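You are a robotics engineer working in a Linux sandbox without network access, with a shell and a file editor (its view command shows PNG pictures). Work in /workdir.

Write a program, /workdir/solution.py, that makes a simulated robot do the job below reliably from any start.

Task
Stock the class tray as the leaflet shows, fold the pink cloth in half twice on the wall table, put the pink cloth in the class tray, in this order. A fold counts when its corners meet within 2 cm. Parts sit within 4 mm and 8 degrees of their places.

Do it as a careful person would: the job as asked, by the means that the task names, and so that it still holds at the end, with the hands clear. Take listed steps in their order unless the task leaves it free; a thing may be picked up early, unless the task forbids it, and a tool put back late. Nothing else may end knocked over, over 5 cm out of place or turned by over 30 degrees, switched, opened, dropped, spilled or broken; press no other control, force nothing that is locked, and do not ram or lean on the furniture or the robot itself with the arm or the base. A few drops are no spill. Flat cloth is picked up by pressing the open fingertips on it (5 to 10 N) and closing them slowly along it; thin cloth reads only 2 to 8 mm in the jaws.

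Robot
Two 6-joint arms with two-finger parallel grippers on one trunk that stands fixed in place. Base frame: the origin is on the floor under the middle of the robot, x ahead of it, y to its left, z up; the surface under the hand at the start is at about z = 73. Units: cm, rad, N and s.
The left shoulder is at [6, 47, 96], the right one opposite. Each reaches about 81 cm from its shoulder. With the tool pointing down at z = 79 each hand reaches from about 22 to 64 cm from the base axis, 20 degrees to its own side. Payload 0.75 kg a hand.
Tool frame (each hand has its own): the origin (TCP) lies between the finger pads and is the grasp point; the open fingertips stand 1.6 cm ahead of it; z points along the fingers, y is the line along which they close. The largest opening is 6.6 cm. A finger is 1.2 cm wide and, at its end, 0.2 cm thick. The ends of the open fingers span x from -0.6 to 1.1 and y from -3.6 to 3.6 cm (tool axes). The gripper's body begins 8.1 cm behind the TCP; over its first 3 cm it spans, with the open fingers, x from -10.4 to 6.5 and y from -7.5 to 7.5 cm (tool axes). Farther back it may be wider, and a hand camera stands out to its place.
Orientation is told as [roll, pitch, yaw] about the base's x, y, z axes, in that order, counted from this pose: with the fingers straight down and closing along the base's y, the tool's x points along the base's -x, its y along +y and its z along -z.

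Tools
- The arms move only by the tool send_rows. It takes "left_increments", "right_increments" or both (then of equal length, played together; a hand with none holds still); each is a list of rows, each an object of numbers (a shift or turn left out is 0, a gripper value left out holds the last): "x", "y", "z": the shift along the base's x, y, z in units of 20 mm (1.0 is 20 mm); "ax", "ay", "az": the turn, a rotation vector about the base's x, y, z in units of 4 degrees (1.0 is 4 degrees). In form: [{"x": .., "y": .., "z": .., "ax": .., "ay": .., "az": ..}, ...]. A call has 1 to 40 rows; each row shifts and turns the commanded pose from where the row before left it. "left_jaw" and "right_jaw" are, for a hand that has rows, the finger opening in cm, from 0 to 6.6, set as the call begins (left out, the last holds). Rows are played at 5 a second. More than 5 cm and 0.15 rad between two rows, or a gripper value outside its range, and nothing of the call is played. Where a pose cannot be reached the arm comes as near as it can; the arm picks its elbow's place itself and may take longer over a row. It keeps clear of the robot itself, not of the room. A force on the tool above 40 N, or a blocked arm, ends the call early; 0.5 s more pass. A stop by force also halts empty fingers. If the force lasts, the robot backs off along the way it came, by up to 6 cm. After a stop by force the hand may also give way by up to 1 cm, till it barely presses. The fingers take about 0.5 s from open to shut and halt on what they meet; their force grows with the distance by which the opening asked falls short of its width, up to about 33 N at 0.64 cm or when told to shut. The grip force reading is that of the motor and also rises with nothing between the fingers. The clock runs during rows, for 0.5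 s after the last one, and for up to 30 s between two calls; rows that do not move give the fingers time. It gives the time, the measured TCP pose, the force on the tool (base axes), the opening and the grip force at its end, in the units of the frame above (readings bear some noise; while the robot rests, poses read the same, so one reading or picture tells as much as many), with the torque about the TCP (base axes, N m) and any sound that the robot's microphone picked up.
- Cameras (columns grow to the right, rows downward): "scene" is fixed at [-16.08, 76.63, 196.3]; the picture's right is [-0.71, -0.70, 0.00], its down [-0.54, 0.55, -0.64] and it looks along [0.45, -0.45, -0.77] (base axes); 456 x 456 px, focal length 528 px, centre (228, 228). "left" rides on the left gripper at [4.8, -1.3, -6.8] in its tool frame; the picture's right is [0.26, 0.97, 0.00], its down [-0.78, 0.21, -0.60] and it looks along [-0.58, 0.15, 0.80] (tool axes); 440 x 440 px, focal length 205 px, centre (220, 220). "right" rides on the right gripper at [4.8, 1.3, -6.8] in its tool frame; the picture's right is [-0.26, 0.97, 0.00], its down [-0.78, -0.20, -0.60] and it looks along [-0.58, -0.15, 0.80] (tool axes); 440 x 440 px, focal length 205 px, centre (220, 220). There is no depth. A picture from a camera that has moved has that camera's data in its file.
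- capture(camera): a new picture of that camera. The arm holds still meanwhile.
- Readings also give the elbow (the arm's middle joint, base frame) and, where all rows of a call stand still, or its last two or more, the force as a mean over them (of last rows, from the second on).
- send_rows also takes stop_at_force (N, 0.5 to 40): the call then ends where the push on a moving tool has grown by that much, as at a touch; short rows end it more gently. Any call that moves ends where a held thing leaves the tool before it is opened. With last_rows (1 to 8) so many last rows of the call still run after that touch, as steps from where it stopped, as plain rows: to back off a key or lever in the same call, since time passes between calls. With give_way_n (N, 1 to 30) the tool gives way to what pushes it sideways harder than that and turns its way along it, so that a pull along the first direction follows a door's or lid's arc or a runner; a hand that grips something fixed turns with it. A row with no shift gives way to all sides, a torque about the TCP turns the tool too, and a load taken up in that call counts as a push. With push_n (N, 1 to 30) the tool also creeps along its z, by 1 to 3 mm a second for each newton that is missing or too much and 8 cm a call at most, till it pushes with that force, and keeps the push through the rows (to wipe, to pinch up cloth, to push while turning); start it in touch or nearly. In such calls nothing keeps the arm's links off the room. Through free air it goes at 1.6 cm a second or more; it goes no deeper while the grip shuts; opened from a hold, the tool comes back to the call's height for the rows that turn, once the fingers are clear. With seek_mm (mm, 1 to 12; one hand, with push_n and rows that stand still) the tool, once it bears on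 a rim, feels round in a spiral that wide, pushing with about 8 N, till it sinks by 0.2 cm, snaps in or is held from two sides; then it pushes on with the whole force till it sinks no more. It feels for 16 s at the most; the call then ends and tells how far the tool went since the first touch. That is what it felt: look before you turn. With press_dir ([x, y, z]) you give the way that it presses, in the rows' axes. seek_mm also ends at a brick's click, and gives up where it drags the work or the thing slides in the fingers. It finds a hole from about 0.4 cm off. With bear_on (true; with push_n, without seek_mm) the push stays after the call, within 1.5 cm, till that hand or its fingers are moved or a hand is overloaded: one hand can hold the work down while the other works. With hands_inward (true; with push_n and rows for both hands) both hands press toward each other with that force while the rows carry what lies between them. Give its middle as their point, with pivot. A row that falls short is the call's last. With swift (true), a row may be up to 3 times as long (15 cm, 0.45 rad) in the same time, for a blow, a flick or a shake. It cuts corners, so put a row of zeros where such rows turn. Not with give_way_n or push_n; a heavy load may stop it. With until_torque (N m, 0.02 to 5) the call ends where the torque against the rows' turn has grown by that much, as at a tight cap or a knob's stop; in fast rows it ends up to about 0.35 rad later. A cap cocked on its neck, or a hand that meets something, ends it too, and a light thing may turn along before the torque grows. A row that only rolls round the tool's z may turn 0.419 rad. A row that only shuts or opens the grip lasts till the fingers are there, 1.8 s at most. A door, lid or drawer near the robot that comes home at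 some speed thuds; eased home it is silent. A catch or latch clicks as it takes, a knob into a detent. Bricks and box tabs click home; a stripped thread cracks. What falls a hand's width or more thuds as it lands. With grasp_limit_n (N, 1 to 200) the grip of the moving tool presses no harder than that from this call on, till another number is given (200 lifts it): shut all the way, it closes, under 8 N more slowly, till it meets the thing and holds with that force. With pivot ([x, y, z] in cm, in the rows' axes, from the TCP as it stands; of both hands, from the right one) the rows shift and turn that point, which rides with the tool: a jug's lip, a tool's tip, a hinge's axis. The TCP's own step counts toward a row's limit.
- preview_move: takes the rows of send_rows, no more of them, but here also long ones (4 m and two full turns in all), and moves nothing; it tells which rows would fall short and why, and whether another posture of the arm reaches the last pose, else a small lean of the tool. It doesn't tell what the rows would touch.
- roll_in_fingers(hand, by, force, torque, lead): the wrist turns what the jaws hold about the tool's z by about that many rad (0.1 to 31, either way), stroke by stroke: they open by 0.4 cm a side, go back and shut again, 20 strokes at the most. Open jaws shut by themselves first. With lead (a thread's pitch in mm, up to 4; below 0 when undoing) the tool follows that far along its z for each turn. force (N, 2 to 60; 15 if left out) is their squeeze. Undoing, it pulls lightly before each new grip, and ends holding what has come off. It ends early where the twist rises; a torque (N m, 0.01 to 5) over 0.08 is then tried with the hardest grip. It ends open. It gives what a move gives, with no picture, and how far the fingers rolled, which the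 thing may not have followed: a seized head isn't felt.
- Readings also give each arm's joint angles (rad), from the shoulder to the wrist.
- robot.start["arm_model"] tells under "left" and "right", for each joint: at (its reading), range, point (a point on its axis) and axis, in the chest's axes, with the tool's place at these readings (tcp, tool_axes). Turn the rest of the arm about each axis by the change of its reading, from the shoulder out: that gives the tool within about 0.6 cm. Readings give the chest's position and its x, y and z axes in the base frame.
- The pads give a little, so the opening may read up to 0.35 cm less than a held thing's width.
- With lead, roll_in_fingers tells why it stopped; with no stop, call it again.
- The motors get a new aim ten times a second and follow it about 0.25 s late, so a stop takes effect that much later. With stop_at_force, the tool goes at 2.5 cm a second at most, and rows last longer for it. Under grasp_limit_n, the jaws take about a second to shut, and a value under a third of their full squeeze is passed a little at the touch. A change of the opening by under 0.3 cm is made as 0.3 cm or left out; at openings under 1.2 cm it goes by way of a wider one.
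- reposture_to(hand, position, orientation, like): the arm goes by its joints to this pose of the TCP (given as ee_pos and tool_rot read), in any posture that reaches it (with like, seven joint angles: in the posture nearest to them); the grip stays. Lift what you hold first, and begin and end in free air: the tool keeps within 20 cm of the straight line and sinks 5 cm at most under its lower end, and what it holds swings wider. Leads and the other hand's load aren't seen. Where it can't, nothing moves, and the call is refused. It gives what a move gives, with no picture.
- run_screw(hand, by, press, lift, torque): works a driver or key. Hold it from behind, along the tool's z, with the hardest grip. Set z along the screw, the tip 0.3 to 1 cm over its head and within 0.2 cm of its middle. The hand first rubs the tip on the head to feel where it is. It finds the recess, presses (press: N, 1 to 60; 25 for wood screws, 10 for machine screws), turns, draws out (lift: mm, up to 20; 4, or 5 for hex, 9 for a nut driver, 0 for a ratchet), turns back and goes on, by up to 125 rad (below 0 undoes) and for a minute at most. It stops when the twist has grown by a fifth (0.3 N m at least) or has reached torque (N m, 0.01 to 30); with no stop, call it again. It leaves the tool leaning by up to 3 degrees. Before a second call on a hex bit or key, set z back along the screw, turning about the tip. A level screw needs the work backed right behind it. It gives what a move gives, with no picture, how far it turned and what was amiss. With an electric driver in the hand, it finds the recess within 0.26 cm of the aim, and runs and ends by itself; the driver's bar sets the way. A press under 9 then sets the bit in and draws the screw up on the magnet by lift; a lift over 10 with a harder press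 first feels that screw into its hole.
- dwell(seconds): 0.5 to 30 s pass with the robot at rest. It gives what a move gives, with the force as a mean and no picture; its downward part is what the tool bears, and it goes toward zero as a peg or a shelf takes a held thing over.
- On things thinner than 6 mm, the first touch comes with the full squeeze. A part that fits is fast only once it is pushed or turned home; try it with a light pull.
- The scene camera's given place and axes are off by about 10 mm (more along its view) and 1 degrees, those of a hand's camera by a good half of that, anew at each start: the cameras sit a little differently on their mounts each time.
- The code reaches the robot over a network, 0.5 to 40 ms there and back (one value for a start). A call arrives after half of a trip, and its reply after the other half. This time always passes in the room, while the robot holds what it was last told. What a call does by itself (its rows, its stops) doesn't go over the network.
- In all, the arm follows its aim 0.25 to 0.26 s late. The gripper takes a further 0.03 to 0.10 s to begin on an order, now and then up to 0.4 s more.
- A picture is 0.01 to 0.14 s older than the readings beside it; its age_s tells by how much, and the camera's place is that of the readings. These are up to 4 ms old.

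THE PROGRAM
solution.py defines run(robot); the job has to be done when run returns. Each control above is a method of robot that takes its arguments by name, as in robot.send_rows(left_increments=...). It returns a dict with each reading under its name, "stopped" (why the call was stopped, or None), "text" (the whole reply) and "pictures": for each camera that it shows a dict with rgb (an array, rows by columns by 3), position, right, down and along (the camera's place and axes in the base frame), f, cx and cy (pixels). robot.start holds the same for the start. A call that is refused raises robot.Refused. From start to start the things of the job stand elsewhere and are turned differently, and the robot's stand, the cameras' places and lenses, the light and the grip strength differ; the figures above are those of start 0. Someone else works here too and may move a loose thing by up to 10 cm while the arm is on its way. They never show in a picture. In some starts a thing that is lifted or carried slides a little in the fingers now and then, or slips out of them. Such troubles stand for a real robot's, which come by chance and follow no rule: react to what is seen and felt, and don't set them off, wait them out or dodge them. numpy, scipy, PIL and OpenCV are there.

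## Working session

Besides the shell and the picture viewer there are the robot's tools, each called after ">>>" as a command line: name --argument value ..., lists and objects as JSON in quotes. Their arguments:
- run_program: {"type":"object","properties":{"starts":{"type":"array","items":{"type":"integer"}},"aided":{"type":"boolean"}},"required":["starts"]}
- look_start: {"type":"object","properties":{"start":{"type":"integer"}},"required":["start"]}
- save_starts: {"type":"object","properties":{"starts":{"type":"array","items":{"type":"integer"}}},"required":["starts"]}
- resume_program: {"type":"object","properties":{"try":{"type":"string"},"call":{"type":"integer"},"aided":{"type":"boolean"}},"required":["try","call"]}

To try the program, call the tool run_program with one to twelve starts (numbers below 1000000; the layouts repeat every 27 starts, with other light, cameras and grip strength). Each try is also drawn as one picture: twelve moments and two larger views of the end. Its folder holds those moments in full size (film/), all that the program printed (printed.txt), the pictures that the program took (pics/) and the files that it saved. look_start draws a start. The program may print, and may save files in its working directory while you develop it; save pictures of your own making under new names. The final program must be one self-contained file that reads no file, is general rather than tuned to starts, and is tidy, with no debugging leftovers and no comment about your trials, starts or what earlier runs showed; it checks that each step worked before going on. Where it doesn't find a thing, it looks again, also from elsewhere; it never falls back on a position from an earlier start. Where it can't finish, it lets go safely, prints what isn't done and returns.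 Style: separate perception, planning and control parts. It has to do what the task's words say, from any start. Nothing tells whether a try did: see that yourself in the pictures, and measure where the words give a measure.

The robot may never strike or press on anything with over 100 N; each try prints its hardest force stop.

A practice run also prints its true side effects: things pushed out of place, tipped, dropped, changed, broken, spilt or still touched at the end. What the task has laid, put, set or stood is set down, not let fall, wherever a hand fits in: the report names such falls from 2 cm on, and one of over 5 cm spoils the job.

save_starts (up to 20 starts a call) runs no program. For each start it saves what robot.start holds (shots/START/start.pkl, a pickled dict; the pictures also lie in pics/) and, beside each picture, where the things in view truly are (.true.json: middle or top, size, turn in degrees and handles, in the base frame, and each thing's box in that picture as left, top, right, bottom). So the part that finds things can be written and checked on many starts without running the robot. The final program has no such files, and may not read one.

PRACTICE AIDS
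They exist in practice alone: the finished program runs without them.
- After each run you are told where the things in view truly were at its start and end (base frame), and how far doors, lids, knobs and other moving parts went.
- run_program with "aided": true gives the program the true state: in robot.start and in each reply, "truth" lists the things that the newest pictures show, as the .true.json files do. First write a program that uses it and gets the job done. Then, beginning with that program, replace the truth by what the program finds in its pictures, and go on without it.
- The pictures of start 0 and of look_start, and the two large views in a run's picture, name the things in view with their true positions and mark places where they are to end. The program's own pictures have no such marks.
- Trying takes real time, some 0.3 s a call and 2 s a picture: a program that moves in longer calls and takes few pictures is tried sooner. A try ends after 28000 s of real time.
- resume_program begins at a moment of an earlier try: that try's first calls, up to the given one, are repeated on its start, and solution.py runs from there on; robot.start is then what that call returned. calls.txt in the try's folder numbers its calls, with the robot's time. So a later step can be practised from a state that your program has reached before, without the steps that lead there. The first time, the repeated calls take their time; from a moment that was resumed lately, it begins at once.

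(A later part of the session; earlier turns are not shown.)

>>> run_program --starts '[460,2039,2041,3011,3013,3002,3003,3007,3017,3019,3010,3021]' --aided true

```text
start 460: the program ran to its end; ended at 1025 s after 830 calls; force stops 0; side effects: none; picture: runs/103_start460/film.png
truly, at the start (base frame, cm): class tray middle [58.3, -30.9, 76.4], turned -88.0 degrees; ribbon spool middle [35.8, 43.5, 74.3], turned 88.0 degrees; ribbon spool middle [53.8, 51.9, 73.9], turned 106.0 degrees; ribbon spool middle [40.4, 51.0, 74.2], turned -170.0 degrees; ribbon spool middle [48.6, 32.9, 74.5], turned -166.0 degrees; ribbon spool middle [40.9, 26.0, 73.9], turned -171.0 degrees; stamen tube middle [75.9, 39.3, 76.4], turned 57.0 degrees; stamen tube middle [56.9, 26.4, 73.9], turned 169.0 degrees; stamen tube middle [60.5, 52.0, 76.4], turned 2.0 degrees; stamen tube middle [47.2, 26.2, 76.4], turned -57.0 degrees; tint pot middle [74.5, 48.4, 75.1], turned 117.0 degrees; tint pot middle [53.3, 39.5, 75.7], turned 138.0 degrees; pink cloth middle [51.6, 3.6, 73.1], its own corners [[36.9, 19.6, 73.1], [38.5, -13.7, 73.1], [66.3, -11.8, 73.4], [64.8, 20.3, 73.1]], 100% lying open; wall table top [56.1, 5.0, 73.0], turned -90.0 degrees; parts board middle [52.2, 39.5, 74.1], turned -90.0 degrees; leaflet middle [72.0, 7.2, 87.7], turned -90.0 degrees
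truly, at the end (base frame, cm): class tray middle [57.9, -30.9, 76.4], turned -88.0 degrees; ribbon spool middle [71.1, -22.6, 74.7], turned 20.0 degrees; ribbon spool middle [71.7, -38.2, 74.7], turned -4.0 degrees; ribbon spool middle [71.1, -22.6, 76.5], turned -109.0 degrees; ribbon spool middle [71.6, -38.2, 76.5], turned 113.0 degrees; ribbon spool middle [71.1, -22.6, 78.3], turned -52.0 degrees; stamen tube middle [65.8, -23.7, 77.2], turned -137.0 degrees; stamen tube middle [66.0, -28.3, 77.2], turned -78.0 degrees; stamen tube middle [66.2, -32.9, 77.2], turned -69.0 degrees; stamen tube middle [43.6, 27.7, 74.2], turned -149.0 degrees; tint pot middle [71.9, -28.2, 75.9], turned -65.0 degrees; tint pot middle [71.9, -32.6, 75.9], turned 100.0 degrees; pink cloth middle [51.4, 3.6, 73.1], its own corners [[36.3, 19.2, 73.1], [38.6, -14.0, 73.1], [66.3, -11.8, 73.4], [63.9, 21.1, 73.1]], 100% lying open; wall table top [56.1, 5.0, 73.0], turned -90.0 degrees; class tray top [52.1, -31.1, 73.5], turned -88.0 degrees; parts board middle [52.2, 39.5, 74.1], turned -90.0 degrees
Stopped, because the fingers did not get hold of the pink tube. Not done: stock the pink tube, fold the cloth twice, put the cloth in the tray.

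start 2039: the program ran to its end; ended at 920 s after 690 calls; force stops 0; side effects: none; picture: runs/103_start2039/film.png
truly, at the start (base frame, cm): class tray middle [54.0, -28.9, 76.4], turned -90.0 degrees; ribbon spool middle [35.9, 45.1, 74.3], turned -87.0 degrees; ribbon spool middle [52.0, 33.0, 74.5], turned -70.0 degrees; ribbon spool middle [48.1, 41.6, 74.5], turned 56.0 degrees; ribbon spool middle [64.8, 53.0, 73.9], turned -139.0 degrees; ribbon spool middle [57.6, 25.7, 73.9], turned -173.0 degrees; stamen tube middle [54.3, 50.9, 76.4], turned -145.0 degrees; stamen tube middle [47.6, 48.1, 77.0], turned -146.0 degrees; stamen tube middle [40.2, 50.9, 76.4], turned 142.0 degrees; stamen tube middle [50.9, 26.3, 76.4], turned 107.0 degrees; tint pot middle [70.8, 43.0, 75.1], turned 132.0 degrees; tint pot middle [71.0, 30.9, 74.3], turned 90.0 degrees; pink cloth middle [50.7, 6.5, 73.1], its own corners [[36.8, 23.1, 73.1], [36.7, -10.2, 73.1], [64.4, -9.6, 73.1], [64.6, 22.5, 73.1]], 98% lying open; wall table top [56.0, 5.0, 73.0], turned -90.0 degrees; class tray top [48.2, -29.0, 73.5], turned -90.0 degrees; parts board middle [52.2, 39.5, 74.1], turned -90.0 degrees
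truly, at the end (base frame, cm): class tray middle [53.7, -29.1, 76.4], turned -90.0 degrees; ribbon spool middle [67.3, -21.3, 74.7], turned -6.0 degrees; ribbon spool middle [67.2, -36.9, 74.7], turned -122.0 degrees; ribbon spool middle [67.2, -21.3, 76.5], turned -107.0 degrees; ribbon spool middle [67.2, -36.9, 76.5], turned 139.0 degrees; ribbon spool middle [67.2, -21.3, 78.3], turned -143.0 degrees; stamen tube middle [61.9, -22.2, 77.2], turned 146.0 degrees; stamen tube middle [61.9, -26.8, 77.2], turned 154.0 degrees; stamen tube middle [61.9, -31.4, 77.2], turned 92.0 degrees; stamen tube middle [61.9, -36.0, 77.2], turned 68.0 degrees; tint pot middle [67.7, -26.9, 75.9], turned 19.0 degrees; tint pot middle [67.7, -31.3, 75.9], turned 77.0 degrees; pink cloth middle [47.0, -27.5, 73.8], its own corners [[53.2, -19.1, 73.7], [53.2, -19.2, 73.6], [53.0, -20.2, 73.6], [53.7, -19.7, 73.8]], 26% lying open; wall table top [56.0, 5.0, 73.0], turned -90.0 degrees; class tray top [48.0, -29.1, 73.5], turned -90.0 degrees; parts board middle [52.2, 39.5, 74.1], turned -90.0 degrees
The tray is stocked and the folded cloth lies in it.

start 2041: the program ran to its end; ended at 913 s after 674 calls; force stops 0; side effects: none; picture: runs/103_start2041/film.png
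truly, at the start (base frame, cm): class tray middle [54.7, -30.2, 76.4], turned -84.0 degrees; ribbon spool middle [47.4, 28.6, 74.3], turned 96.0 degrees; ribbon spool middle [46.2, 50.7, 74.2], turned 176.0 degrees; ribbon spool middle [49.9, 43.1, 74.5], turned -139.0 degrees; ribbon spool middle [72.7, 38.6, 73.9], turned 131.0 degrees; ribbon spool middle [39.8, 32.8, 74.5], turned 40.0 degrees; stamen tube middle [54.1, 26.9, 76.4], turned 55.0 degrees; stamen tube middle [71.2, 45.3, 73.8], turned 74.0 degrees; stamen tube middle [39.4, 26.8, 76.4], turned 87.0 degrees; stamen tube middle [38.4, 52.4, 76.4], turned -7.0 degrees; tint pot middle [52.9, 54.2, 75.1], turned 42.0 degrees; tint pot middle [39.6, 43.6, 75.7], turned 103.0 degrees; pink cloth middle [50.7, 6.5, 73.1], its own corners [[36.8, 23.0, 73.1], [36.7, -10.2, 73.1], [64.4, -9.6, 73.1], [64.6, 22.5, 73.1]], 98% lying open; wall table top [56.1, 5.0, 73.0], turned -90.0 degrees; class tray top [49.0, -30.7, 73.5], turned -84.0 degrees; parts board middle [52.2, 39.5, 74.1], turned -90.0 degrees
truly, at the end (base frame, cm): class tray middle [54.1, -30.4, 76.4], turned -84.0 degrees; ribbon spool middle [66.7, -21.2, 74.7], turned -54.0 degrees; ribbon spool middle [68.4, -36.8, 74.7], turned 46.0 degrees; ribbon spool middle [66.8, -21.2, 76.5], turned 51.0 degrees; ribbon spool middle [68.4, -36.8, 76.5], turned -4.0 degrees; ribbon spool middle [66.8, -21.2, 78.3], turned -40.0 degrees; stamen tube middle [61.6, -22.7, 77.2], turned -2.0 degrees; stamen tube middle [62.0, -27.3, 77.2], turned 119.0 degrees; stamen tube middle [62.5, -31.8, 77.2], turned 47.0 degrees; stamen tube middle [63.0, -36.5, 77.2], turned -27.0 degrees; tint pot middle [67.8, -26.8, 75.9], turned -49.0 degrees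; tint pot middle [68.3, -31.1, 75.9], turned 107.0 degrees; pink cloth middle [47.3, -31.2, 73.8], its own corners [[52.9, -22.2, 73.7], [52.7, -22.7, 73.6], [52.9, -23.0, 73.6], [53.1, -22.6, 73.8]], 26% lying open; wall table top [56.1, 5.0, 73.0], turned -90.0 degrees; class tray top [48.4, -31.0, 73.5], turned -84.0 degrees; parts board middle [52.2, 39.5, 74.1], turned -90.0 degrees
The tray is stocked and the folded cloth lies in it.

start 3011: the program ran to its end; ended at 931 s after 700 calls; force stops 0; side effects: none; picture: runs/103_start3011/film.png
truly, at the start (base frame, cm): class tray middle [54.0, -29.0, 76.4], turned -90.0 degrees; ribbon spool middle [35.9, 45.1, 74.3], turned -87.0 degrees; ribbon spool middle [52.0, 33.0, 74.5], turned -70.0 degrees; ribbon spool middle [48.1, 41.6, 74.5], turned 56.0 degrees; ribbon spool middle [64.8, 53.0, 73.9], turned -139.0 degrees; ribbon spool middle [57.6, 25.6, 73.9], turned -173.0 degrees; stamen tube middle [54.3, 50.9, 76.4], turned -145.0 degrees; stamen tube middle [47.6, 48.1, 77.0], turned -146.0 degrees; stamen tube middle [40.2, 50.8, 76.4], turned 142.0 degrees; stamen tube middle [50.9, 26.3, 76.4], turned 107.0 degrees; tint pot middle [70.8, 43.0, 75.1], turned 132.0 degrees; tint pot middle [71.0, 30.9, 74.3], turned 90.0 degrees; pink cloth middle [50.7, 6.5, 73.1], its own corners [[36.8, 23.0, 73.1], [36.7, -10.2, 73.1], [64.4, -9.6, 73.1], [64.6, 22.5, 73.1]], 98% lying open; wall table top [56.1, 5.0, 73.0], turned -90.0 degrees; class tray top [48.2, -29.0, 73.5], turned -90.0 degrees; parts board middle [52.2, 39.5, 74.1], turned -90.0 degrees
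truly, at the end (base frame, cm): class tray middle [53.8, -29.1, 76.4], turned -90.0 degrees; ribbon spool middle [67.3, -21.3, 74.7], turned -7.0 degrees; ribbon spool middle [67.3, -36.9, 74.7], turned -131.0 degrees; ribbon spool middle [67.2, -21.3, 76.5], turned -165.0 degrees; ribbon spool middle [67.3, -36.9, 76.5], turned 140.0 degrees; ribbon spool middle [67.3, -21.2, 78.3], turned -142.0 degrees; stamen tube middle [61.9, -22.2, 77.2], turned 139.0 degrees; stamen tube middle [61.9, -26.8, 77.2], turned 165.0 degrees; stamen tube middle [61.9, -31.3, 77.2], turned 105.0 degrees; stamen tube middle [61.9, -36.0, 77.2], turned 87.0 degrees; tint pot middle [67.7, -26.9, 75.9], turned 48.0 degrees; tint pot middle [67.8, -31.2, 75.9], turned 178.0 degrees; pink cloth middle [47.3, -29.6, 73.7], its own corners [[53.0, -20.9, 73.7], [53.5, -21.2, 73.6], [53.8, -21.6, 73.6], [53.1, -21.5, 73.8]], 26% lying open; wall table top [56.1, 5.0, 73.0], turned -90.0 degrees; class tray top [48.0, -29.1, 73.5], turned -90.0 degrees; parts board middle [52.2, 39.5, 74.1], turned -90.0 degrees
The tray is stocked and the folded cloth lies in it.

start 3013: the program ran to its end; ended at 932 s after 700 calls; force stops 0; side effects: none; picture: runs/103_start3013/film.png
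truly, at the start (base frame, cm): class tray middle [54.7, -30.2, 76.4], turned -84.0 degrees; ribbon spool middle [47.4, 28.6, 74.3], turned 96.0 degrees; ribbon spool middle [46.2, 50.7, 74.2], turned 176.0 degrees; ribbon spool middle [49.9, 43.1, 74.5], turned -139.0 degrees; ribbon spool middle [72.7, 38.6, 73.9], turned 131.0 degrees; ribbon spool middle [39.8, 32.8, 74.5], turned 40.0 degrees; stamen tube middle [54.1, 26.9, 76.4], turned 55.0 degrees; stamen tube middle [71.2, 45.3, 73.8], turned 74.0 degrees; stamen tube middle [39.4, 26.8, 76.4], turned 87.0 degrees; stamen tube middle [38.4, 52.4, 76.4], turned -7.0 degrees; tint pot middle [52.9, 54.2, 75.1], turned 42.0 degrees; tint pot middle [39.6, 43.6, 75.7], turned 103.0 degrees; pink cloth middle [50.7, 6.5, 73.1], its own corners [[36.8, 23.0, 73.1], [36.7, -10.2, 73.1], [64.4, -9.6, 73.1], [64.6, 22.5, 73.1]], 98% lying open; wall table top [56.1, 5.0, 73.0], turned -90.0 degrees; parts board middle [52.2, 39.5, 74.1], turned -90.0 degrees; leaflet middle [72.3, 6.5, 87.7], turned -90.0 degrees
truly, at the end (base frame, cm): class tray middle [54.0, -30.3, 76.4], turned -84.0 degrees; ribbon spool middle [66.6, -21.1, 74.7], turned -54.0 degrees; ribbon spool middle [68.1, -36.7, 74.7], turned 36.0 degrees; ribbon spool middle [66.7, -21.1, 76.5], turned 52.0 degrees; ribbon spool middle [68.1, -36.7, 76.5], turned -18.0 degrees; ribbon spool middle [66.6, -21.2, 78.3], turned 89.0 degrees; stamen tube middle [61.5, -22.6, 77.2], turned -5.0 degrees; stamen tube middle [61.9, -27.2, 77.2], turned 114.0 degrees; stamen tube middle [62.4, -31.8, 77.2], turned 46.0 degrees; stamen tube middle [62.8, -36.3, 77.2], turned -27.0 degrees; tint pot middle [67.6, -26.7, 75.9], turned -58.0 degrees;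 tint pot middle [68.1, -31.1, 75.9], turned 102.0 degrees; pink cloth middle [47.9, -30.2, 73.8], its own corners [[53.6, -21.2, 73.7], [52.2, -20.8, 73.7], [52.4, -22.0, 73.6], [53.8, -21.7, 73.7]], 27% lying open; wall table top [56.1, 5.0, 73.0], turned -90.0 degrees; class tray top [48.2, -30.8, 73.5], turned -84.0 degrees; parts board middle [52.1, 39.5, 74.1], turned -90.0 degrees
The tray is stocked and the folded cloth lies in it.

start 3002: the program ran to its end; ended at 973 s after 723 calls; force stops 0; side effects: none; picture: runs/103_start3002/film.png
truly, at the start (base frame, cm): class tray middle [58.0, -25.3, 76.4], turned -87.0 degrees; ribbon spool middle [48.1, 50.5, 74.5], turned 157.0 degrees; ribbon spool middle [74.6, 40.5, 73.9], turned -40.0 degrees; ribbon spool middle [45.7, 31.8, 73.9], turned 47.0 degrees; ribbon spool middle [59.6, 52.3, 74.5], turned -175.0 degrees; ribbon spool middle [69.0, 53.4, 74.3], turned 155.0 degrees; stamen tube middle [54.6, 30.7, 76.4], turned 79.0 degrees; stamen tube middle [53.0, 41.4, 77.0], turned -12.0 degrees; stamen tube middle [42.0, 58.5, 73.8], turned 0.0 degrees; stamen tube middle [54.5, 48.4, 77.0], turned 117.0 degrees; tint pot middle [57.1, 42.2, 75.7], turned -116.0 degrees; tint pot middle [47.6, 57.7, 75.1], turned 47.0 degrees; pink cloth middle [46.7, 11.4, 73.1], its own corners [[32.8, 27.9, 73.1], [32.8, -5.3, 73.1], [60.4, -4.7, 73.1], [60.6, 27.4, 73.1]], 98% lying open; class tray top [52.3, -25.6, 73.5], turned -87.0 degrees
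truly, at the end (base frame, cm): class tray middle [57.3, -25.6, 76.4], turned -88.0 degrees; ribbon spool middle [70.4, -17.2, 74.7], turned 108.0 degrees; ribbon spool middle [71.1, -32.8, 74.7], turned 130.0 degrees; ribbon spool middle [70.4, -17.2, 76.5], turned 37.0 degrees; ribbon spool middle [71.1, -32.7, 76.5], turned 44.0 degrees; ribbon spool middle [70.4, -17.2, 78.3], turned 153.0 degrees; stamen tube middle [65.2, -18.3, 77.2], turned 39.0 degrees; stamen tube middle [65.4, -22.9, 77.2], turned -53.0 degrees; stamen tube middle [65.6, -27.5, 77.2], turned -78.0 degrees; stamen tube middle [65.8, -32.1, 77.2], turned 75.0 degrees; tint pot middle [71.2, -22.8, 75.9], turned -155.0 degrees; tint pot middle [71.3, -27.2, 75.9], turned 17.0 degrees; pink cloth middle [50.3, -25.7, 73.9], its own corners [[53.8, -15.8, 73.7], [54.2, -16.3, 73.7], [54.6, -17.2, 73.6], [54.4, -16.2, 73.8]], 26% lying open; wall table top [56.1, 10.0, 73.0], turned -90.0 degrees; class tray top [51.5, -25.8, 73.5], turned -88.0 degrees; parts board middle [52.2, 44.5, 74.1], turned -90.0 degrees
The tray is stocked and the folded cloth lies in it.

start 3003: the program ran to its end; ended at 979 s after 710 calls; force stops 0; side effects: none; picture: runs/103_start3003/film.png
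truly, at the start (base frame, cm): class tray middle [54.1, -35.1, 76.4], turned 96.0 degrees; ribbon spool middle [31.1, 22.8, 74.2], turned 25.0 degrees; ribbon spool middle [40.9, 46.0, 74.2], turned -35.0 degrees; ribbon spool middle [30.4, 37.5, 74.3], turned -5.0 degrees; ribbon spool middle [69.5, 35.1, 73.9], turned -56.0 degrees; ribbon spool middle [54.4, 47.5, 73.9], turned -151.0 degrees; stamen tube middle [44.8, 29.5, 77.0], turned 24.0 degrees; stamen tube middle [66.1, 31.8, 73.8], turned 87.0 degrees; stamen tube middle [53.5, 26.3, 77.0], turned -6.0 degrees; stamen tube middle [44.4, 35.8, 77.0], turned -97.0 degrees; tint pot middle [32.3, 30.1, 75.7], turned -103.0 degrees; tint pot middle [68.1, 42.4, 75.1], turned -100.0 degrees; pink cloth middle [45.7, 1.5, 73.1], its own corners [[31.8, 18.0, 73.1], [31.7, -15.2, 73.1], [59.4, -14.6, 73.1], [59.6, 17.5, 73.1]], 98% lying open; class tray top [59.8, -34.5, 73.5], turned 96.0 degrees; leaflet middle [68.1, 1.4, 87.7], turned -88.0 degrees
truly, at the end (base frame, cm): class tray middle [52.9, -35.2, 76.4], turned 96.0 degrees; ribbon spool middle [40.2, -44.3, 74.7], turned -45.0 degrees; ribbon spool middle [38.7, -28.7, 74.7], turned -178.0 degrees; ribbon spool middle [40.2, -44.3, 76.5], turned 29.0 degrees; ribbon spool middle [38.7, -28.8, 76.5], turned 150.0 degrees; ribbon spool middle [40.3, -44.3, 78.3], turned 59.0 degrees; stamen tube middle [45.5, -42.9, 77.2], turned -46.0 degrees; stamen tube middle [45.0, -38.3, 77.2], turned 90.0 degrees; stamen tube middle [44.5, -33.7, 77.2], turned -48.0 degrees; stamen tube middle [44.1, -29.1, 77.2], turned -159.0 degrees; tint pot middle [39.2, -38.8, 75.9], turned 165.0 degrees; tint pot middle [38.8, -34.4, 75.9], turned 97.0 degrees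; pink cloth middle [57.6, -34.7, 73.7], its own corners [[62.6, -25.8, 73.8], [63.0, -25.8, 73.7], [62.7, -26.0, 73.6], [63.0, -26.3, 73.8]], 26% lying open; wall table top [51.0, 0.0, 73.0], turned -90.0 degrees; class tray top [58.6, -34.6, 73.5], turned 96.0 degrees; parts board middle [47.0, 34.5, 74.1], turned -90.0 degrees
The tray is stocked and the folded cloth lies in it.

start 3007: the program ran to its end; ended at 954 s after 680 calls; force stops 0; side effects: none; picture: runs/103_start3007/film.png
truly, at the start (base frame, cm): class tray middle [57.0, -39.4, 76.4], turned -90.0 degrees; ribbon spool middle [35.7, 25.1, 74.3], turned 1.0 degrees; ribbon spool middle [47.2, 17.1, 73.9], turned -57.0 degrees; ribbon spool middle [34.9, 35.7, 74.2], turned -27.0 degrees; ribbon spool middle [56.9, 21.9, 74.5], turned 44.0 degrees; ribbon spool middle [59.4, 30.6, 74.5], turned 50.0 degrees; stamen tube middle [71.1, 26.8, 73.8], turned 89.0 degrees; stamen tube middle [64.2, 14.1, 76.4], turned -87.0 degrees; stamen tube middle [37.3, 41.8, 76.4], turned 129.0 degrees; stamen tube middle [75.1, 33.4, 76.4], turned -65.0 degrees; tint pot middle [41.9, 33.0, 75.7], turned -7.0 degrees; tint pot middle [50.6, 31.7, 75.7], turned -15.0 degrees; pink cloth middle [50.6, -5.6, 73.1], its own corners [[38.4, 12.2, 73.1], [35.0, -20.8, 73.1], [62.6, -23.0, 73.1], [66.1, 8.9, 73.1]], 99% lying open; wall table top [56.0, -5.0, 73.0], turned -90.0 degrees; parts board middle [52.2, 29.5, 74.1], turned -90.0 degrees
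truly, at the end (base frame, cm): class tray middle [56.7, -39.5, 76.4], turned -90.0 degrees; ribbon spool middle [70.2, -31.7, 74.7], turned 10.0 degrees; ribbon spool middle [70.2, -47.3, 74.7], turned -148.0 degrees; ribbon spool middle [70.2, -31.7, 76.5], turned -82.0 degrees; ribbon spool middle [70.1, -47.3, 76.5], turned 42.0 degrees; ribbon spool middle [70.2, -31.7, 78.3], turned -88.0 degrees; stamen tube middle [64.9, -32.6, 77.2], turned 84.0 degrees; stamen tube middle [64.9, -37.2, 77.2], turned -146.0 degrees; stamen tube middle [64.9, -41.8, 77.2], turned 122.0 degrees; stamen tube middle [64.9, -46.4, 77.2], turned -65.0 degrees; tint pot middle [70.7, -37.3, 75.9], turned -58.0 degrees; tint pot middle [70.7, -41.7, 75.9], turned -126.0 degrees; pink cloth middle [50.1, -40.1, 73.8], its own corners [[55.9, -31.5, 73.8], [56.0, -31.6, 73.7], [56.1, -32.1, 73.6], [56.1, -31.7, 73.8]], 26% lying open; wall table top [56.0, -5.0, 73.0], turned -90.0 degrees; class tray top [50.9, -39.5, 73.5], turned -90.0 degrees; parts board middle [52.1, 29.5, 74.1], turned -90.0 degrees
The tray is stocked and the folded cloth lies in it.

start 3017: the program ran to its end; ended at 937 s after 671 calls; force stops 0; side effects: none; picture: runs/103_start3017/film.png
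truly, at the start (base frame, cm): class tray middle [53.2, -34.8, 76.4], turned -93.0 degrees; ribbon spool middle [34.8, 26.1, 74.2], turned 153.0 degrees; ribbon spool middle [48.9, 35.2, 74.5], turned 79.0 degrees; ribbon spool middle [39.2, 42.6, 74.5], turned 102.0 degrees; ribbon spool middle [73.6, 44.1, 73.9], turned 168.0 degrees; ribbon spool middle [47.8, 23.9, 74.3], turned -23.0 degrees; stamen tube middle [72.7, 36.9, 76.4], turned -61.0 degrees; stamen tube middle [71.1, 33.3, 73.8], turned -91.0 degrees; stamen tube middle [73.7, 26.7, 76.4], turned -142.0 degrees; stamen tube middle [55.3, 46.6, 76.4], turned 119.0 degrees; tint pot middle [47.0, 47.8, 75.1], turned -88.0 degrees; tint pot middle [62.1, 46.7, 74.3], turned -178.0 degrees; pink cloth middle [48.7, -1.6, 73.1], its own corners [[37.5, 16.9, 73.1], [32.3, -15.9, 73.1], [59.7, -19.7, 73.1], [64.9, 12.0, 73.1]], 99% lying open; wall table top [56.0, 0.0, 73.0], turned -90.0 degrees; class tray top [47.5, -34.5, 73.5], turned -93.0 degrees
truly, at the end (base frame, cm): class tray middle [53.3, -35.0, 76.4], turned -94.0 degrees; ribbon spool middle [67.2, -28.1, 74.7], turned 114.0 degrees; ribbon spool middle [66.3, -43.6, 74.7], turned -100.0 degrees; ribbon spool middle [67.2, -28.0, 76.5], turned 152.0 degrees; ribbon spool middle [66.2, -43.6, 76.5], turned 111.0 degrees; ribbon spool middle [67.3, -28.1, 78.3], turned -112.0 degrees; stamen tube middle [61.9, -28.7, 77.2], turned -141.0 degrees; stamen tube middle [61.6, -33.2, 77.2], turned -122.0 degrees; stamen tube middle [61.3, -37.8, 77.2], turned 139.0 degrees; stamen tube middle [61.0, -42.4, 77.2], turned 39.0 degrees; tint pot middle [67.4, -33.6, 75.9], turned -128.0 degrees; tint pot middle [67.1, -38.1, 75.9], turned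 32.0 degrees; pink cloth middle [46.7, -35.0, 73.9], its own corners [[53.2, -26.8, 73.6], [53.3, -27.1, 73.6], [51.0, -27.2, 73.5], [53.3, -27.2, 73.7]], 25% lying open; wall table top [56.0, 0.0, 73.0], turned -90.0 degrees; class tray top [47.5, -34.6, 73.5], turned -94.0 degrees; parts board middle [52.1, 34.5, 74.1], turned -90.0 degrees
The tray is stocked and the folded cloth lies in it.

start 3019: the program ran to its end; ended at 910 s after 684 calls; force stops 0; side effects: none; picture: runs/103_start3019/film.png
truly, at the start (base frame, cm): class tray middle [54.3, -24.3, 76.4], turned -95.0 degrees; ribbon spool middle [35.4, 58.7, 73.9], turned -33.0 degrees; ribbon spool middle [53.8, 50.0, 74.5], turned 6.0 degrees; ribbon spool middle [53.1, 34.0, 74.3], turned 131.0 degrees; ribbon spool middle [56.6, 57.0, 73.9], turned -15.0 degrees; ribbon spool middle [70.0, 44.6, 73.9], turned 56.0 degrees; stamen tube middle [42.6, 41.8, 77.0], turned -9.0 degrees; stamen tube middle [40.9, 37.4, 77.0], turned -140.0 degrees; stamen tube middle [44.9, 57.4, 73.8], turned 178.0 degrees; stamen tube middle [28.8, 45.8, 76.4], turned 126.0 degrees; tint pot middle [70.8, 54.0, 75.1], turned -32.0 degrees; tint pot middle [43.4, 31.2, 75.1], turned -124.0 degrees; pink cloth middle [45.2, 8.9, 73.1], its own corners [[31.4, 25.5, 73.1], [31.2, -7.7, 73.1], [58.9, -7.3, 73.1], [59.2, 24.8, 73.1]], 100% lying open; wall table top [51.1, 10.0, 73.0], turned -90.0 degrees; class tray top [48.5, -23.8, 73.5], turned -95.0 degrees; parts board middle [47.2, 44.5, 74.1], turned -90.0 degrees
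truly, at the end (base frame, cm): class tray middle [53.9, -24.3, 76.4], turned -96.0 degrees; ribbon spool middle [68.1, -17.9, 74.7], turned 156.0 degrees; ribbon spool middle [66.7, -33.4, 74.7], turned -57.0 degrees; ribbon spool middle [68.2, -17.9, 76.5], turned 30.0 degrees; ribbon spool middle [66.6, -33.4, 76.5], turned 176.0 degrees; ribbon spool middle [68.1, -17.9, 78.3], turned -155.0 degrees; stamen tube middle [62.7, -18.3, 77.2], turned -129.0 degrees; stamen tube middle [62.3, -22.9, 77.2], turned 150.0 degrees; stamen tube middle [61.9, -27.4, 77.2], turned 16.0 degrees; stamen tube middle [61.4, -32.0, 77.2], turned 19.0 degrees; tint pot middle [68.1, -23.6, 75.9], turned -9.0 degrees; tint pot middle [67.7, -27.9, 75.9], turned -171.0 degrees; pink cloth middle [47.3, -24.0, 73.7], its own corners [[54.0, -15.9, 73.7], [54.2, -16.2, 73.7], [54.1, -16.8, 73.6], [54.0, -16.3, 73.9]], 26% lying open; wall table top [51.1, 10.0, 73.0], turned -90.0 degrees; class tray top [48.2, -23.8, 73.5], turned -96.0 degrees; parts board middle [47.2, 44.5, 74.1], turned -90.0 degrees
The tray is stocked and the folded cloth lies in it.

start 3010: the program ran to its end; ended at 950 s after 726 calls; force stops 0; side effects: none; picture: runs/103_start3010/film.png
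truly, at the start (base frame, cm): class tray middle [49.9, -35.0, 76.4], turned -93.0 degrees; ribbon spool middle [53.2, 26.9, 74.5], turned -4.0 degrees; ribbon spool middle [38.9, 22.3, 73.9], turned 3.0 degrees; ribbon spool middle [31.1, 46.6, 73.9], turned 155.0 degrees; ribbon spool middle [31.3, 27.0, 74.4], turned 111.0 degrees; ribbon spool middle [33.9, 35.4, 74.5], turned -179.0 degrees; stamen tube middle [39.1, 35.0, 77.0], turned 158.0 degrees; stamen tube middle [41.8, 42.7, 77.0], turned -175.0 degrees; stamen tube middle [48.2, 41.3, 77.0], turned -66.0 degrees; stamen tube middle [67.5, 32.2, 76.4], turned -86.0 degrees; tint pot middle [69.3, 43.6, 75.1], turned -131.0 degrees; tint pot middle [65.2, 29.0, 74.3], turned 94.0 degrees; pink cloth middle [42.9, -2.8, 73.1], its own corners [[29.1, 13.9, 73.1], [28.8, -19.3, 73.1], [56.5, -19.0, 73.1], [56.9, 13.1, 73.1]], 100% lying open; wall table top [51.0, 0.0, 73.0], turned -90.0 degrees; class tray top [44.1, -34.6, 73.5], turned -93.0 degrees; parts board middle [47.2, 34.5, 74.1], turned -90.0 degrees
truly, at the end (base frame, cm): class tray middle [49.8, -35.0, 76.4], turned -93.0 degrees; ribbon spool middle [63.7, -27.9, 74.7], turned -64.0 degrees; ribbon spool middle [62.9, -43.5, 74.7], turned -22.0 degrees; ribbon spool middle [63.7, -27.9, 76.5], turned 144.0 degrees; ribbon spool middle [63.0, -43.5, 76.5], turned 171.0 degrees; ribbon spool middle [63.7, -27.9, 78.3], turned 112.0 degrees; stamen tube middle [58.3, -28.6, 77.2], turned 76.0 degrees; stamen tube middle [58.1, -33.2, 77.2], turned 106.0 degrees; stamen tube middle [57.9, -37.7, 77.2], turned -134.0 degrees; stamen tube middle [57.7, -42.3, 77.2], turned -167.0 degrees; tint pot middle [63.9, -33.6, 75.9], turned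 -129.0 degrees; tint pot middle [63.7, -37.9, 75.9], turned -106.0 degrees; pink cloth middle [43.8, -35.5, 73.9], its own corners [[51.1, -28.0, 73.6], [51.0, -28.0, 73.6], [45.8, -28.0, 73.6], [51.4, -28.4, 73.7]], 25% lying open; wall table top [51.0, 0.0, 73.0], turned -90.0 degrees; class tray top [44.1, -34.8, 73.5], turned -93.0 degrees; parts board middle [47.2, 34.5, 74.1], turned -90.0 degrees
The tray is stocked and the folded cloth lies in it.

start 3021: the program ran to its end; ended at 221 s after 184 calls; force stops 0; side effects: none; picture: runs/103_start3021/film.png
truly, at the start (base frame, cm): class tray middle [59.7, -28.8, 76.4], turned -95.0 degrees; ribbon spool middle [47.3, 52.9, 73.9], turned -26.0 degrees; ribbon spool middle [39.4, 45.4, 74.5], turned 57.0 degrees; ribbon spool middle [69.4, 40.0, 74.2], turned 102.0 degrees; ribbon spool middle [55.0, 37.4, 74.5], turned 150.0 degrees; ribbon spool middle [40.5, 32.7, 74.5], turned -29.0 degrees; stamen tube middle [62.1, 44.9, 77.0], turned -171.0 degrees; stamen tube middle [67.3, 51.2, 76.4], turned 8.0 degrees; stamen tube middle [38.8, 38.6, 77.0], turned 28.0 degrees; stamen tube middle [63.2, 25.6, 76.4], turned -12.0 degrees; tint pot middle [49.4, 26.6, 74.3], turned 2.0 degrees; tint pot middle [73.3, 50.7, 75.1], turned -178.0 degrees; pink cloth middle [50.7, 6.5, 73.1], its own corners [[36.8, 23.0, 73.1], [36.7, -10.2, 73.1], [64.4, -9.6, 73.1], [64.6, 22.5, 73.1]], 98% lying open; wall table top [56.1, 5.0, 73.0], turned -90.0 degrees; class tray top [54.0, -28.3, 73.5], turned -95.0 degrees
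truly, at the end (base frame, cm): class tray middle [59.4, -28.9, 76.4], turned -95.0 degrees; ribbon spool middle [47.3, 52.9, 73.9], turned -26.0 degrees; ribbon spool middle [39.4, 45.4, 74.5], turned 57.0 degrees; ribbon spool middle [69.4, 40.0, 74.2], turned 102.0 degrees; stamen tube middle [67.3, 51.2, 76.4], turned 8.0 degrees; stamen tube middle [38.8, 38.6, 77.0], turned 28.0 degrees; stamen tube middle [63.2, 25.6, 76.4], turned -12.0 degrees; tint pot middle [73.5, -27.9, 75.9], turned -23.0 degrees; tint pot middle [73.3, 50.7, 75.1], turned -178.0 degrees; pink cloth middle [53.1, 6.5, 73.0], its own corners [[39.4, 23.6, 73.1], [38.9, -10.2, 73.1], [66.5, -10.3, 73.1], [67.1, 22.6, 73.1]], 100% lying open; wall table top [56.1, 5.0, 73.0], turned -90.0 degrees; class tray top [53.6, -28.3, 73.5], turned -95.0 degrees; parts board middle [52.2, 39.5, 74.1], turned -90.0 degrees; leaflet middle [73.5, 6.5, 87.7], turned -90.0 degrees
Stopped, because the brown pot is not where it was. Not done: stock the brown pot, stock the green spool, stock the white spool, stock the red spool, stock the yellow spool, stock the grey spool, stock the black tube, stock the orange tube, stock the cream tube, stock the pink tube, fold the cloth twice, put the cloth in the tray.
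```

```bash
cd /workdir; python t47.py 103 | cut -c1-200; for s in 3010 3017; do grep -A40 "missing" runs/103_start$s/out.txt | grep "^P\|missing\|stowed\|corner\|TROUBLE" | cut -c1-200; done; tail -30 runs/103_start3021/out.txt | cut -c1-200
```

```text
103_2039 1 hang [ 12.5  12.6  12.8  12.6] strip [-0.1  0.3] x [ 0.9  0.4  0.8] y [ 0.0  0.7  0.0] 0.9 tray [ 0.6  0.5 -0.5] [-0.5 -0.5 -0.7] 1.1 0.41
103_2041 1 hang [ 12.1  12.3  12.8  12.7] strip [-0.4  0.1] x [ 0.8 -0.2  0.5] y [-0.3  0.0 -0.7] 1.0 tray [ 0.4 -0.1 -0.4] [-0.2 -0.4 -0.2] 0.8 0.33
103_3002 1 hang [ 12.2  12.7  12.7  12.1] strip [-0.2  0.6] x [ 0.1 -0.2 -0.7] y [-0.1 -0.6 -1.4] 1.6 tray [ 0.4 -0.1 -1.0] [-0.6 -0.2  0.2] 1.6 0.36
103_3003 1 hang [ 12.5  12.5  12.5  12.5] strip [-0.5  0.0] x [ 0.6  0.4  1.1] y [-0.5 -0.1 -0.6] 1.3 tray [ 0.5  0.5  0.3] [-0.4  0.0 -0.3] 0.6 0.24
103_3007 1 hang [ 12.5  12.6  12.6  12.4] strip [-0.5  0.3] x [ 0.4  0.5  0.4] y [-0.5 -0.5 -0.8] 0.9 tray [ 0.2  0.1 -0.4] [-0.2 -0.1  0.0] 0.6 0.25
103_3010 1 hang [ 12.4  12.5  12.4  12.2] strip [-0.5  0.2] x [ 0.5  0.9  0.8] y [-0.4 -0.2 -0.6] 1.0 tray [ 0.4  0.4  0.4] [-0.3 -0.4 -5.6] 5.6 0.24
103_3011 1 hang [ 12.5  12.5  12.7  12.6] strip [-0.1  0.3] x [ 0.9  0.5  0.9] y [ 0.1  0.4  0.0] 0.9 tray [ 0.6  0.3 -0.1] [-0.1  0.4  0.7] 1.1 0.26
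103_3013 1 hang [ 11.7  12.4  12.4  12.2] strip [-0.1  0.4] x [ 0.6  1.6  1.6] y [ 0.2 -1.3 -1.8] 2.4 tray [ 0.5  0.9 -0.3] [-0.2 -1.6 -1.4] 1.8 0.27
103_3017 1 hang [ 12.5  12.5  12.7  12.5] strip [-0.3  0.3] x [ 0.5  0.5  0.7] y [-0.3  0.2 -0.3] 0.8 tray [ 0.4  0.1  0.0] [-0.1  0.0 -2.3] 2.3 0.27
103_3019 1 hang [ 12.0  12.7  12.3  12.4] strip [-0.3  0.0] x [ 0.7  0.0  0.2] y [-0.3  0.4 -0.1] 1.0 tray [ 0.4  0.1 -0.5] [ 0.0  0.2  0.1] 0.9 0.24
103_3021 0 ouble: the brown pot is not where it was
103_460  0 ingers did not get hold of the pink tube
  missing 0.55
  missing 0.20
P 664 under 31.4 -0.7 0.1 | -1.9 -0.2 2.8 | -1.2 -0.4 2.2 | 31.0 -0.2 0.1 spread 33.4 6.00 tip [ 0.26 -4.59  2.62] miss [-0.08  0.02 -0.08]
P 669 shut 31.3 -0.7 0.1 | -1.9 -0.1 3.2 | -1.7 -0.5 2.6 | 30.9 -0.2 0.1 spread 33.3 0.20 tip [-0.14 -2.65  0.86]
  676 corner [52.5  15.03  0.71  0.1  52.56  1.15  0.6   0.1 ] T 52.5 14.7 73.1 | 49.6 13.9 77.2 | 50.1 13.4 77.3 | 52.1 15.1 73.1 spread 5.1
  679 corner [52.48 15.12  0.08  0.22 52.87  1.18  0.36  0.22] T 52.5 14.8 73.1 | 50.4 13.9 77.1 | 50.7 13.3 77.2 | 52.1 15.2 73.1 spread 4.7
  682 corner [52.55 15.31 -0.    0.25 53.31  1.41  0.28  0.25] T 52.4 15.0 73.1 | 50.5 14.1 77.1 | 50.9 13.5 77.2 | 52.0 15.4 73.1 spread 4.7
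P 684 closed -0.3 -0.0 -0.0 | -2.3 -1.0 3.9 | -1.9 -1.6 4.0 | -0.8 0.4 -0.0 spread 4.6 0.20 tip [-3.   -3.8   2.02]
P 694 done -0.3 -0.0 -0.0 | 0.1 0.2 0.1 | 0.0 -0.2 0.3 | -0.8 0.4 -0.0 spread 1.0 1.52 tip [-2.9   0.77 11.49]
P 704 under 15.0 8.1 -0.0 | 15.4 8.3 0.1 | 15.3 7.9 0.3 | 14.5 8.5 -0.0 spread 1.0 6.60 tip [3.96 1.05 2.63]
P 711 spine 15.1 8.1 -0.0 | 15.5 8.3 0.1 | 15.4 8.0 0.2 | 14.6 8.5 -0.0 spread 1.0 0.24 tip [2.95 0.67 1.72]
P 714 stow 4.6 19.1 2.7 | 4.6 18.6 2.5 | 3.6 17.9 3.1 | 5.0 18.9 3.2 spread 1.7 0.24 tip [ 1.01 19.02 17.21]
P 716 stow 7.0 6.8 0.3 | 6.9 6.8 0.3 | 1.7 6.8 0.3 | 7.3 6.4 0.4 spread 5.6 0.24 tip [-0.11 -6.26  1.28]
stowed [-13.05  -9.39   0.66  -9.25   1.63   7.08 -12.74   7.83] 51.1 -28.0 73.6 | 51.0 -28.0 73.6 | 45.8 -28.0 73.6 | 51.4 -28.4 73.7 spread 5.6
  missing 0.82
  missing -0.09
P 609 under 31.5 -2.2 0.1 | -1.7 -0.5 2.6 | -1.5 -0.8 1.9 | 30.9 -1.9 0.1 spread 33.3 5.98 tip [ 0.19 -4.55  2.58] miss [ 0.15  0.06 -0.11]
P 614 shut 31.4 -2.2 0.1 | -1.6 -0.6 3.4 | -1.7 -0.8 2.6 | 30.9 -1.9 0.1 spread 33.2 0.20 tip [-0.16 -2.77  1.03]
  621 corner [53.34 15.64  0.6   0.31 53.09  1.9   0.23  0.31] T 53.4 14.7 73.1 | 50.7 13.8 77.3 | 51.4 13.3 77.3 | 52.8 15.0 73.1 spread 5.1
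  624 corner [53.74 15.63  0.58  0.06 53.09  1.85 -0.14  0.06] T 53.8 14.7 73.1 | 51.1 14.0 77.3 | 51.9 13.5 77.3 | 53.3 15.0 73.1 spread 5.0
  627 corner [53.97 15.62  0.41  0.06 53.1   1.85  0.01  0.06] T 54.0 14.6 73.1 | 51.5 14.0 77.3 | 52.3 13.5 77.3 | 53.5 14.9 73.1 spread 4.9
P 629 closed 0.0 -1.0 -0.0 | -2.0 -1.7 4.3 | -1.3 -2.2 4.3 | -0.5 -0.7 -0.0 spread 4.8 0.20 tip [-2.79 -3.91  2.31]
P 639 done 0.0 -1.0 -0.0 | 0.0 -0.5 0.1 | 0.2 -1.0 0.3 | -0.5 -0.7 -0.0 spread 0.8 1.50 tip [-2.06  0.64 11.94]
P 649 under 16.6 5.5 -0.0 | 16.6 6.0 0.1 | 16.7 5.5 0.3 | 16.0 5.8 -0.0 spread 0.8 6.56 tip [3.95 1.31 2.61]
P 656 spine 16.7 5.5 -0.0 | 16.7 6.0 0.1 | 16.7 5.6 0.3 | 16.1 5.8 -0.0 spread 0.7 0.27 tip [2.81 0.9  1.46]
P 659 stow 3.6 17.4 2.4 | 3.1 16.7 2.6 | 3.2 15.9 3.0 | 3.9 18.1 2.9 spread 2.3 0.24 tip [ 1.04 19.1  17.94]
P 661 stow 5.3 7.0 -0.1 | 5.4 6.7 -0.1 | 3.2 6.6 -0.1 | 5.4 6.6 0.0 spread 2.2 0.24 tip [-0.28 -6.17  1.54]
stowed [-12.8   -9.86   1.2   -8.67   0.09   8.25 -14.09   7.46] 53.2 -26.8 73.6 | 53.3 -27.1 73.6 | 51.0 -27.2 73.5 | 53.3 -27.2 73.7 spread 2.3
  searched brown pot [73.64 49.9  74.95] [73.61 49.86 74.98]
pick left brown pot [73.61 49.86 74.98] [-0.01  0.    1.  ] cost 8.6 lean 45 az -10 open 4.8
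  150 sight [73.51 49.86 75.16] fit 0.51 t-e [-0.21  0.84 -0.06] 0
    cap 0.00 -1.39 
  152 sight [73.51 49.86 75.16] fit 0.51 t-e [-0.21  0.84 -0.06] 0
TROUBLE 152 brown pot the brown pot is not where it was
  searched brown pot [73.61 49.86 74.98] [73.55 49.86 75.07]
pick left brown pot [73.55 49.86 75.07] [-0.01  0.    1.  ] cost 7.5 lean 45 az -10 open 4.8
  164 sight [73.55 49.86 75.07] fit 0.73 t-e [-0.25  0.84  0.03] 0
TROUBLE 164 brown pot the brown pot is not where it was
  searched brown pot [73.55 49.86 75.07] [73.62 49.88 75.11]
pick left brown pot [73.62 49.88 75.11] [-0.01  0.    1.  ] cost 8.8 lean 45 az -10 open 4.8
  174 sight [73.62 49.88 75.11] fit 0.80 t-e [-0.32  0.82 -0.01] 0
TROUBLE 174 brown pot the brown pot is not where it was
  searched brown pot [73.62 49.88 75.11] [73.61 49.88 75.12]
pick left brown pot [73.61 49.88 75.12] [-0.  0.  1.] cost 8.8 lean 45 az -10 open 4.8
  184 sight [73.61 49.88 75.12] fit 0.77 t-e [-0.31  0.82 -0.02] 0
TROUBLE 184 brown pot the brown pot is not where it was
FAILED Traceback (most recent call last):
  File "solution.py", line 2560, in run
    work(station, to_do)
    ~~~~^^^^^^^^^^^^^^^^
  File "solution.py", line 2544, in work
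    stocker.stock(part)
    ~~~~~~~~~~~~~^^^^^^
  File "solution.py", line 2017, in stock
    raise Trouble(troubles[-1] if troubles else f"the {part} could not be stood up")
<run_path>.Trouble: the brown pot is not where it was

end 184 221.30 357.75 13.25
```

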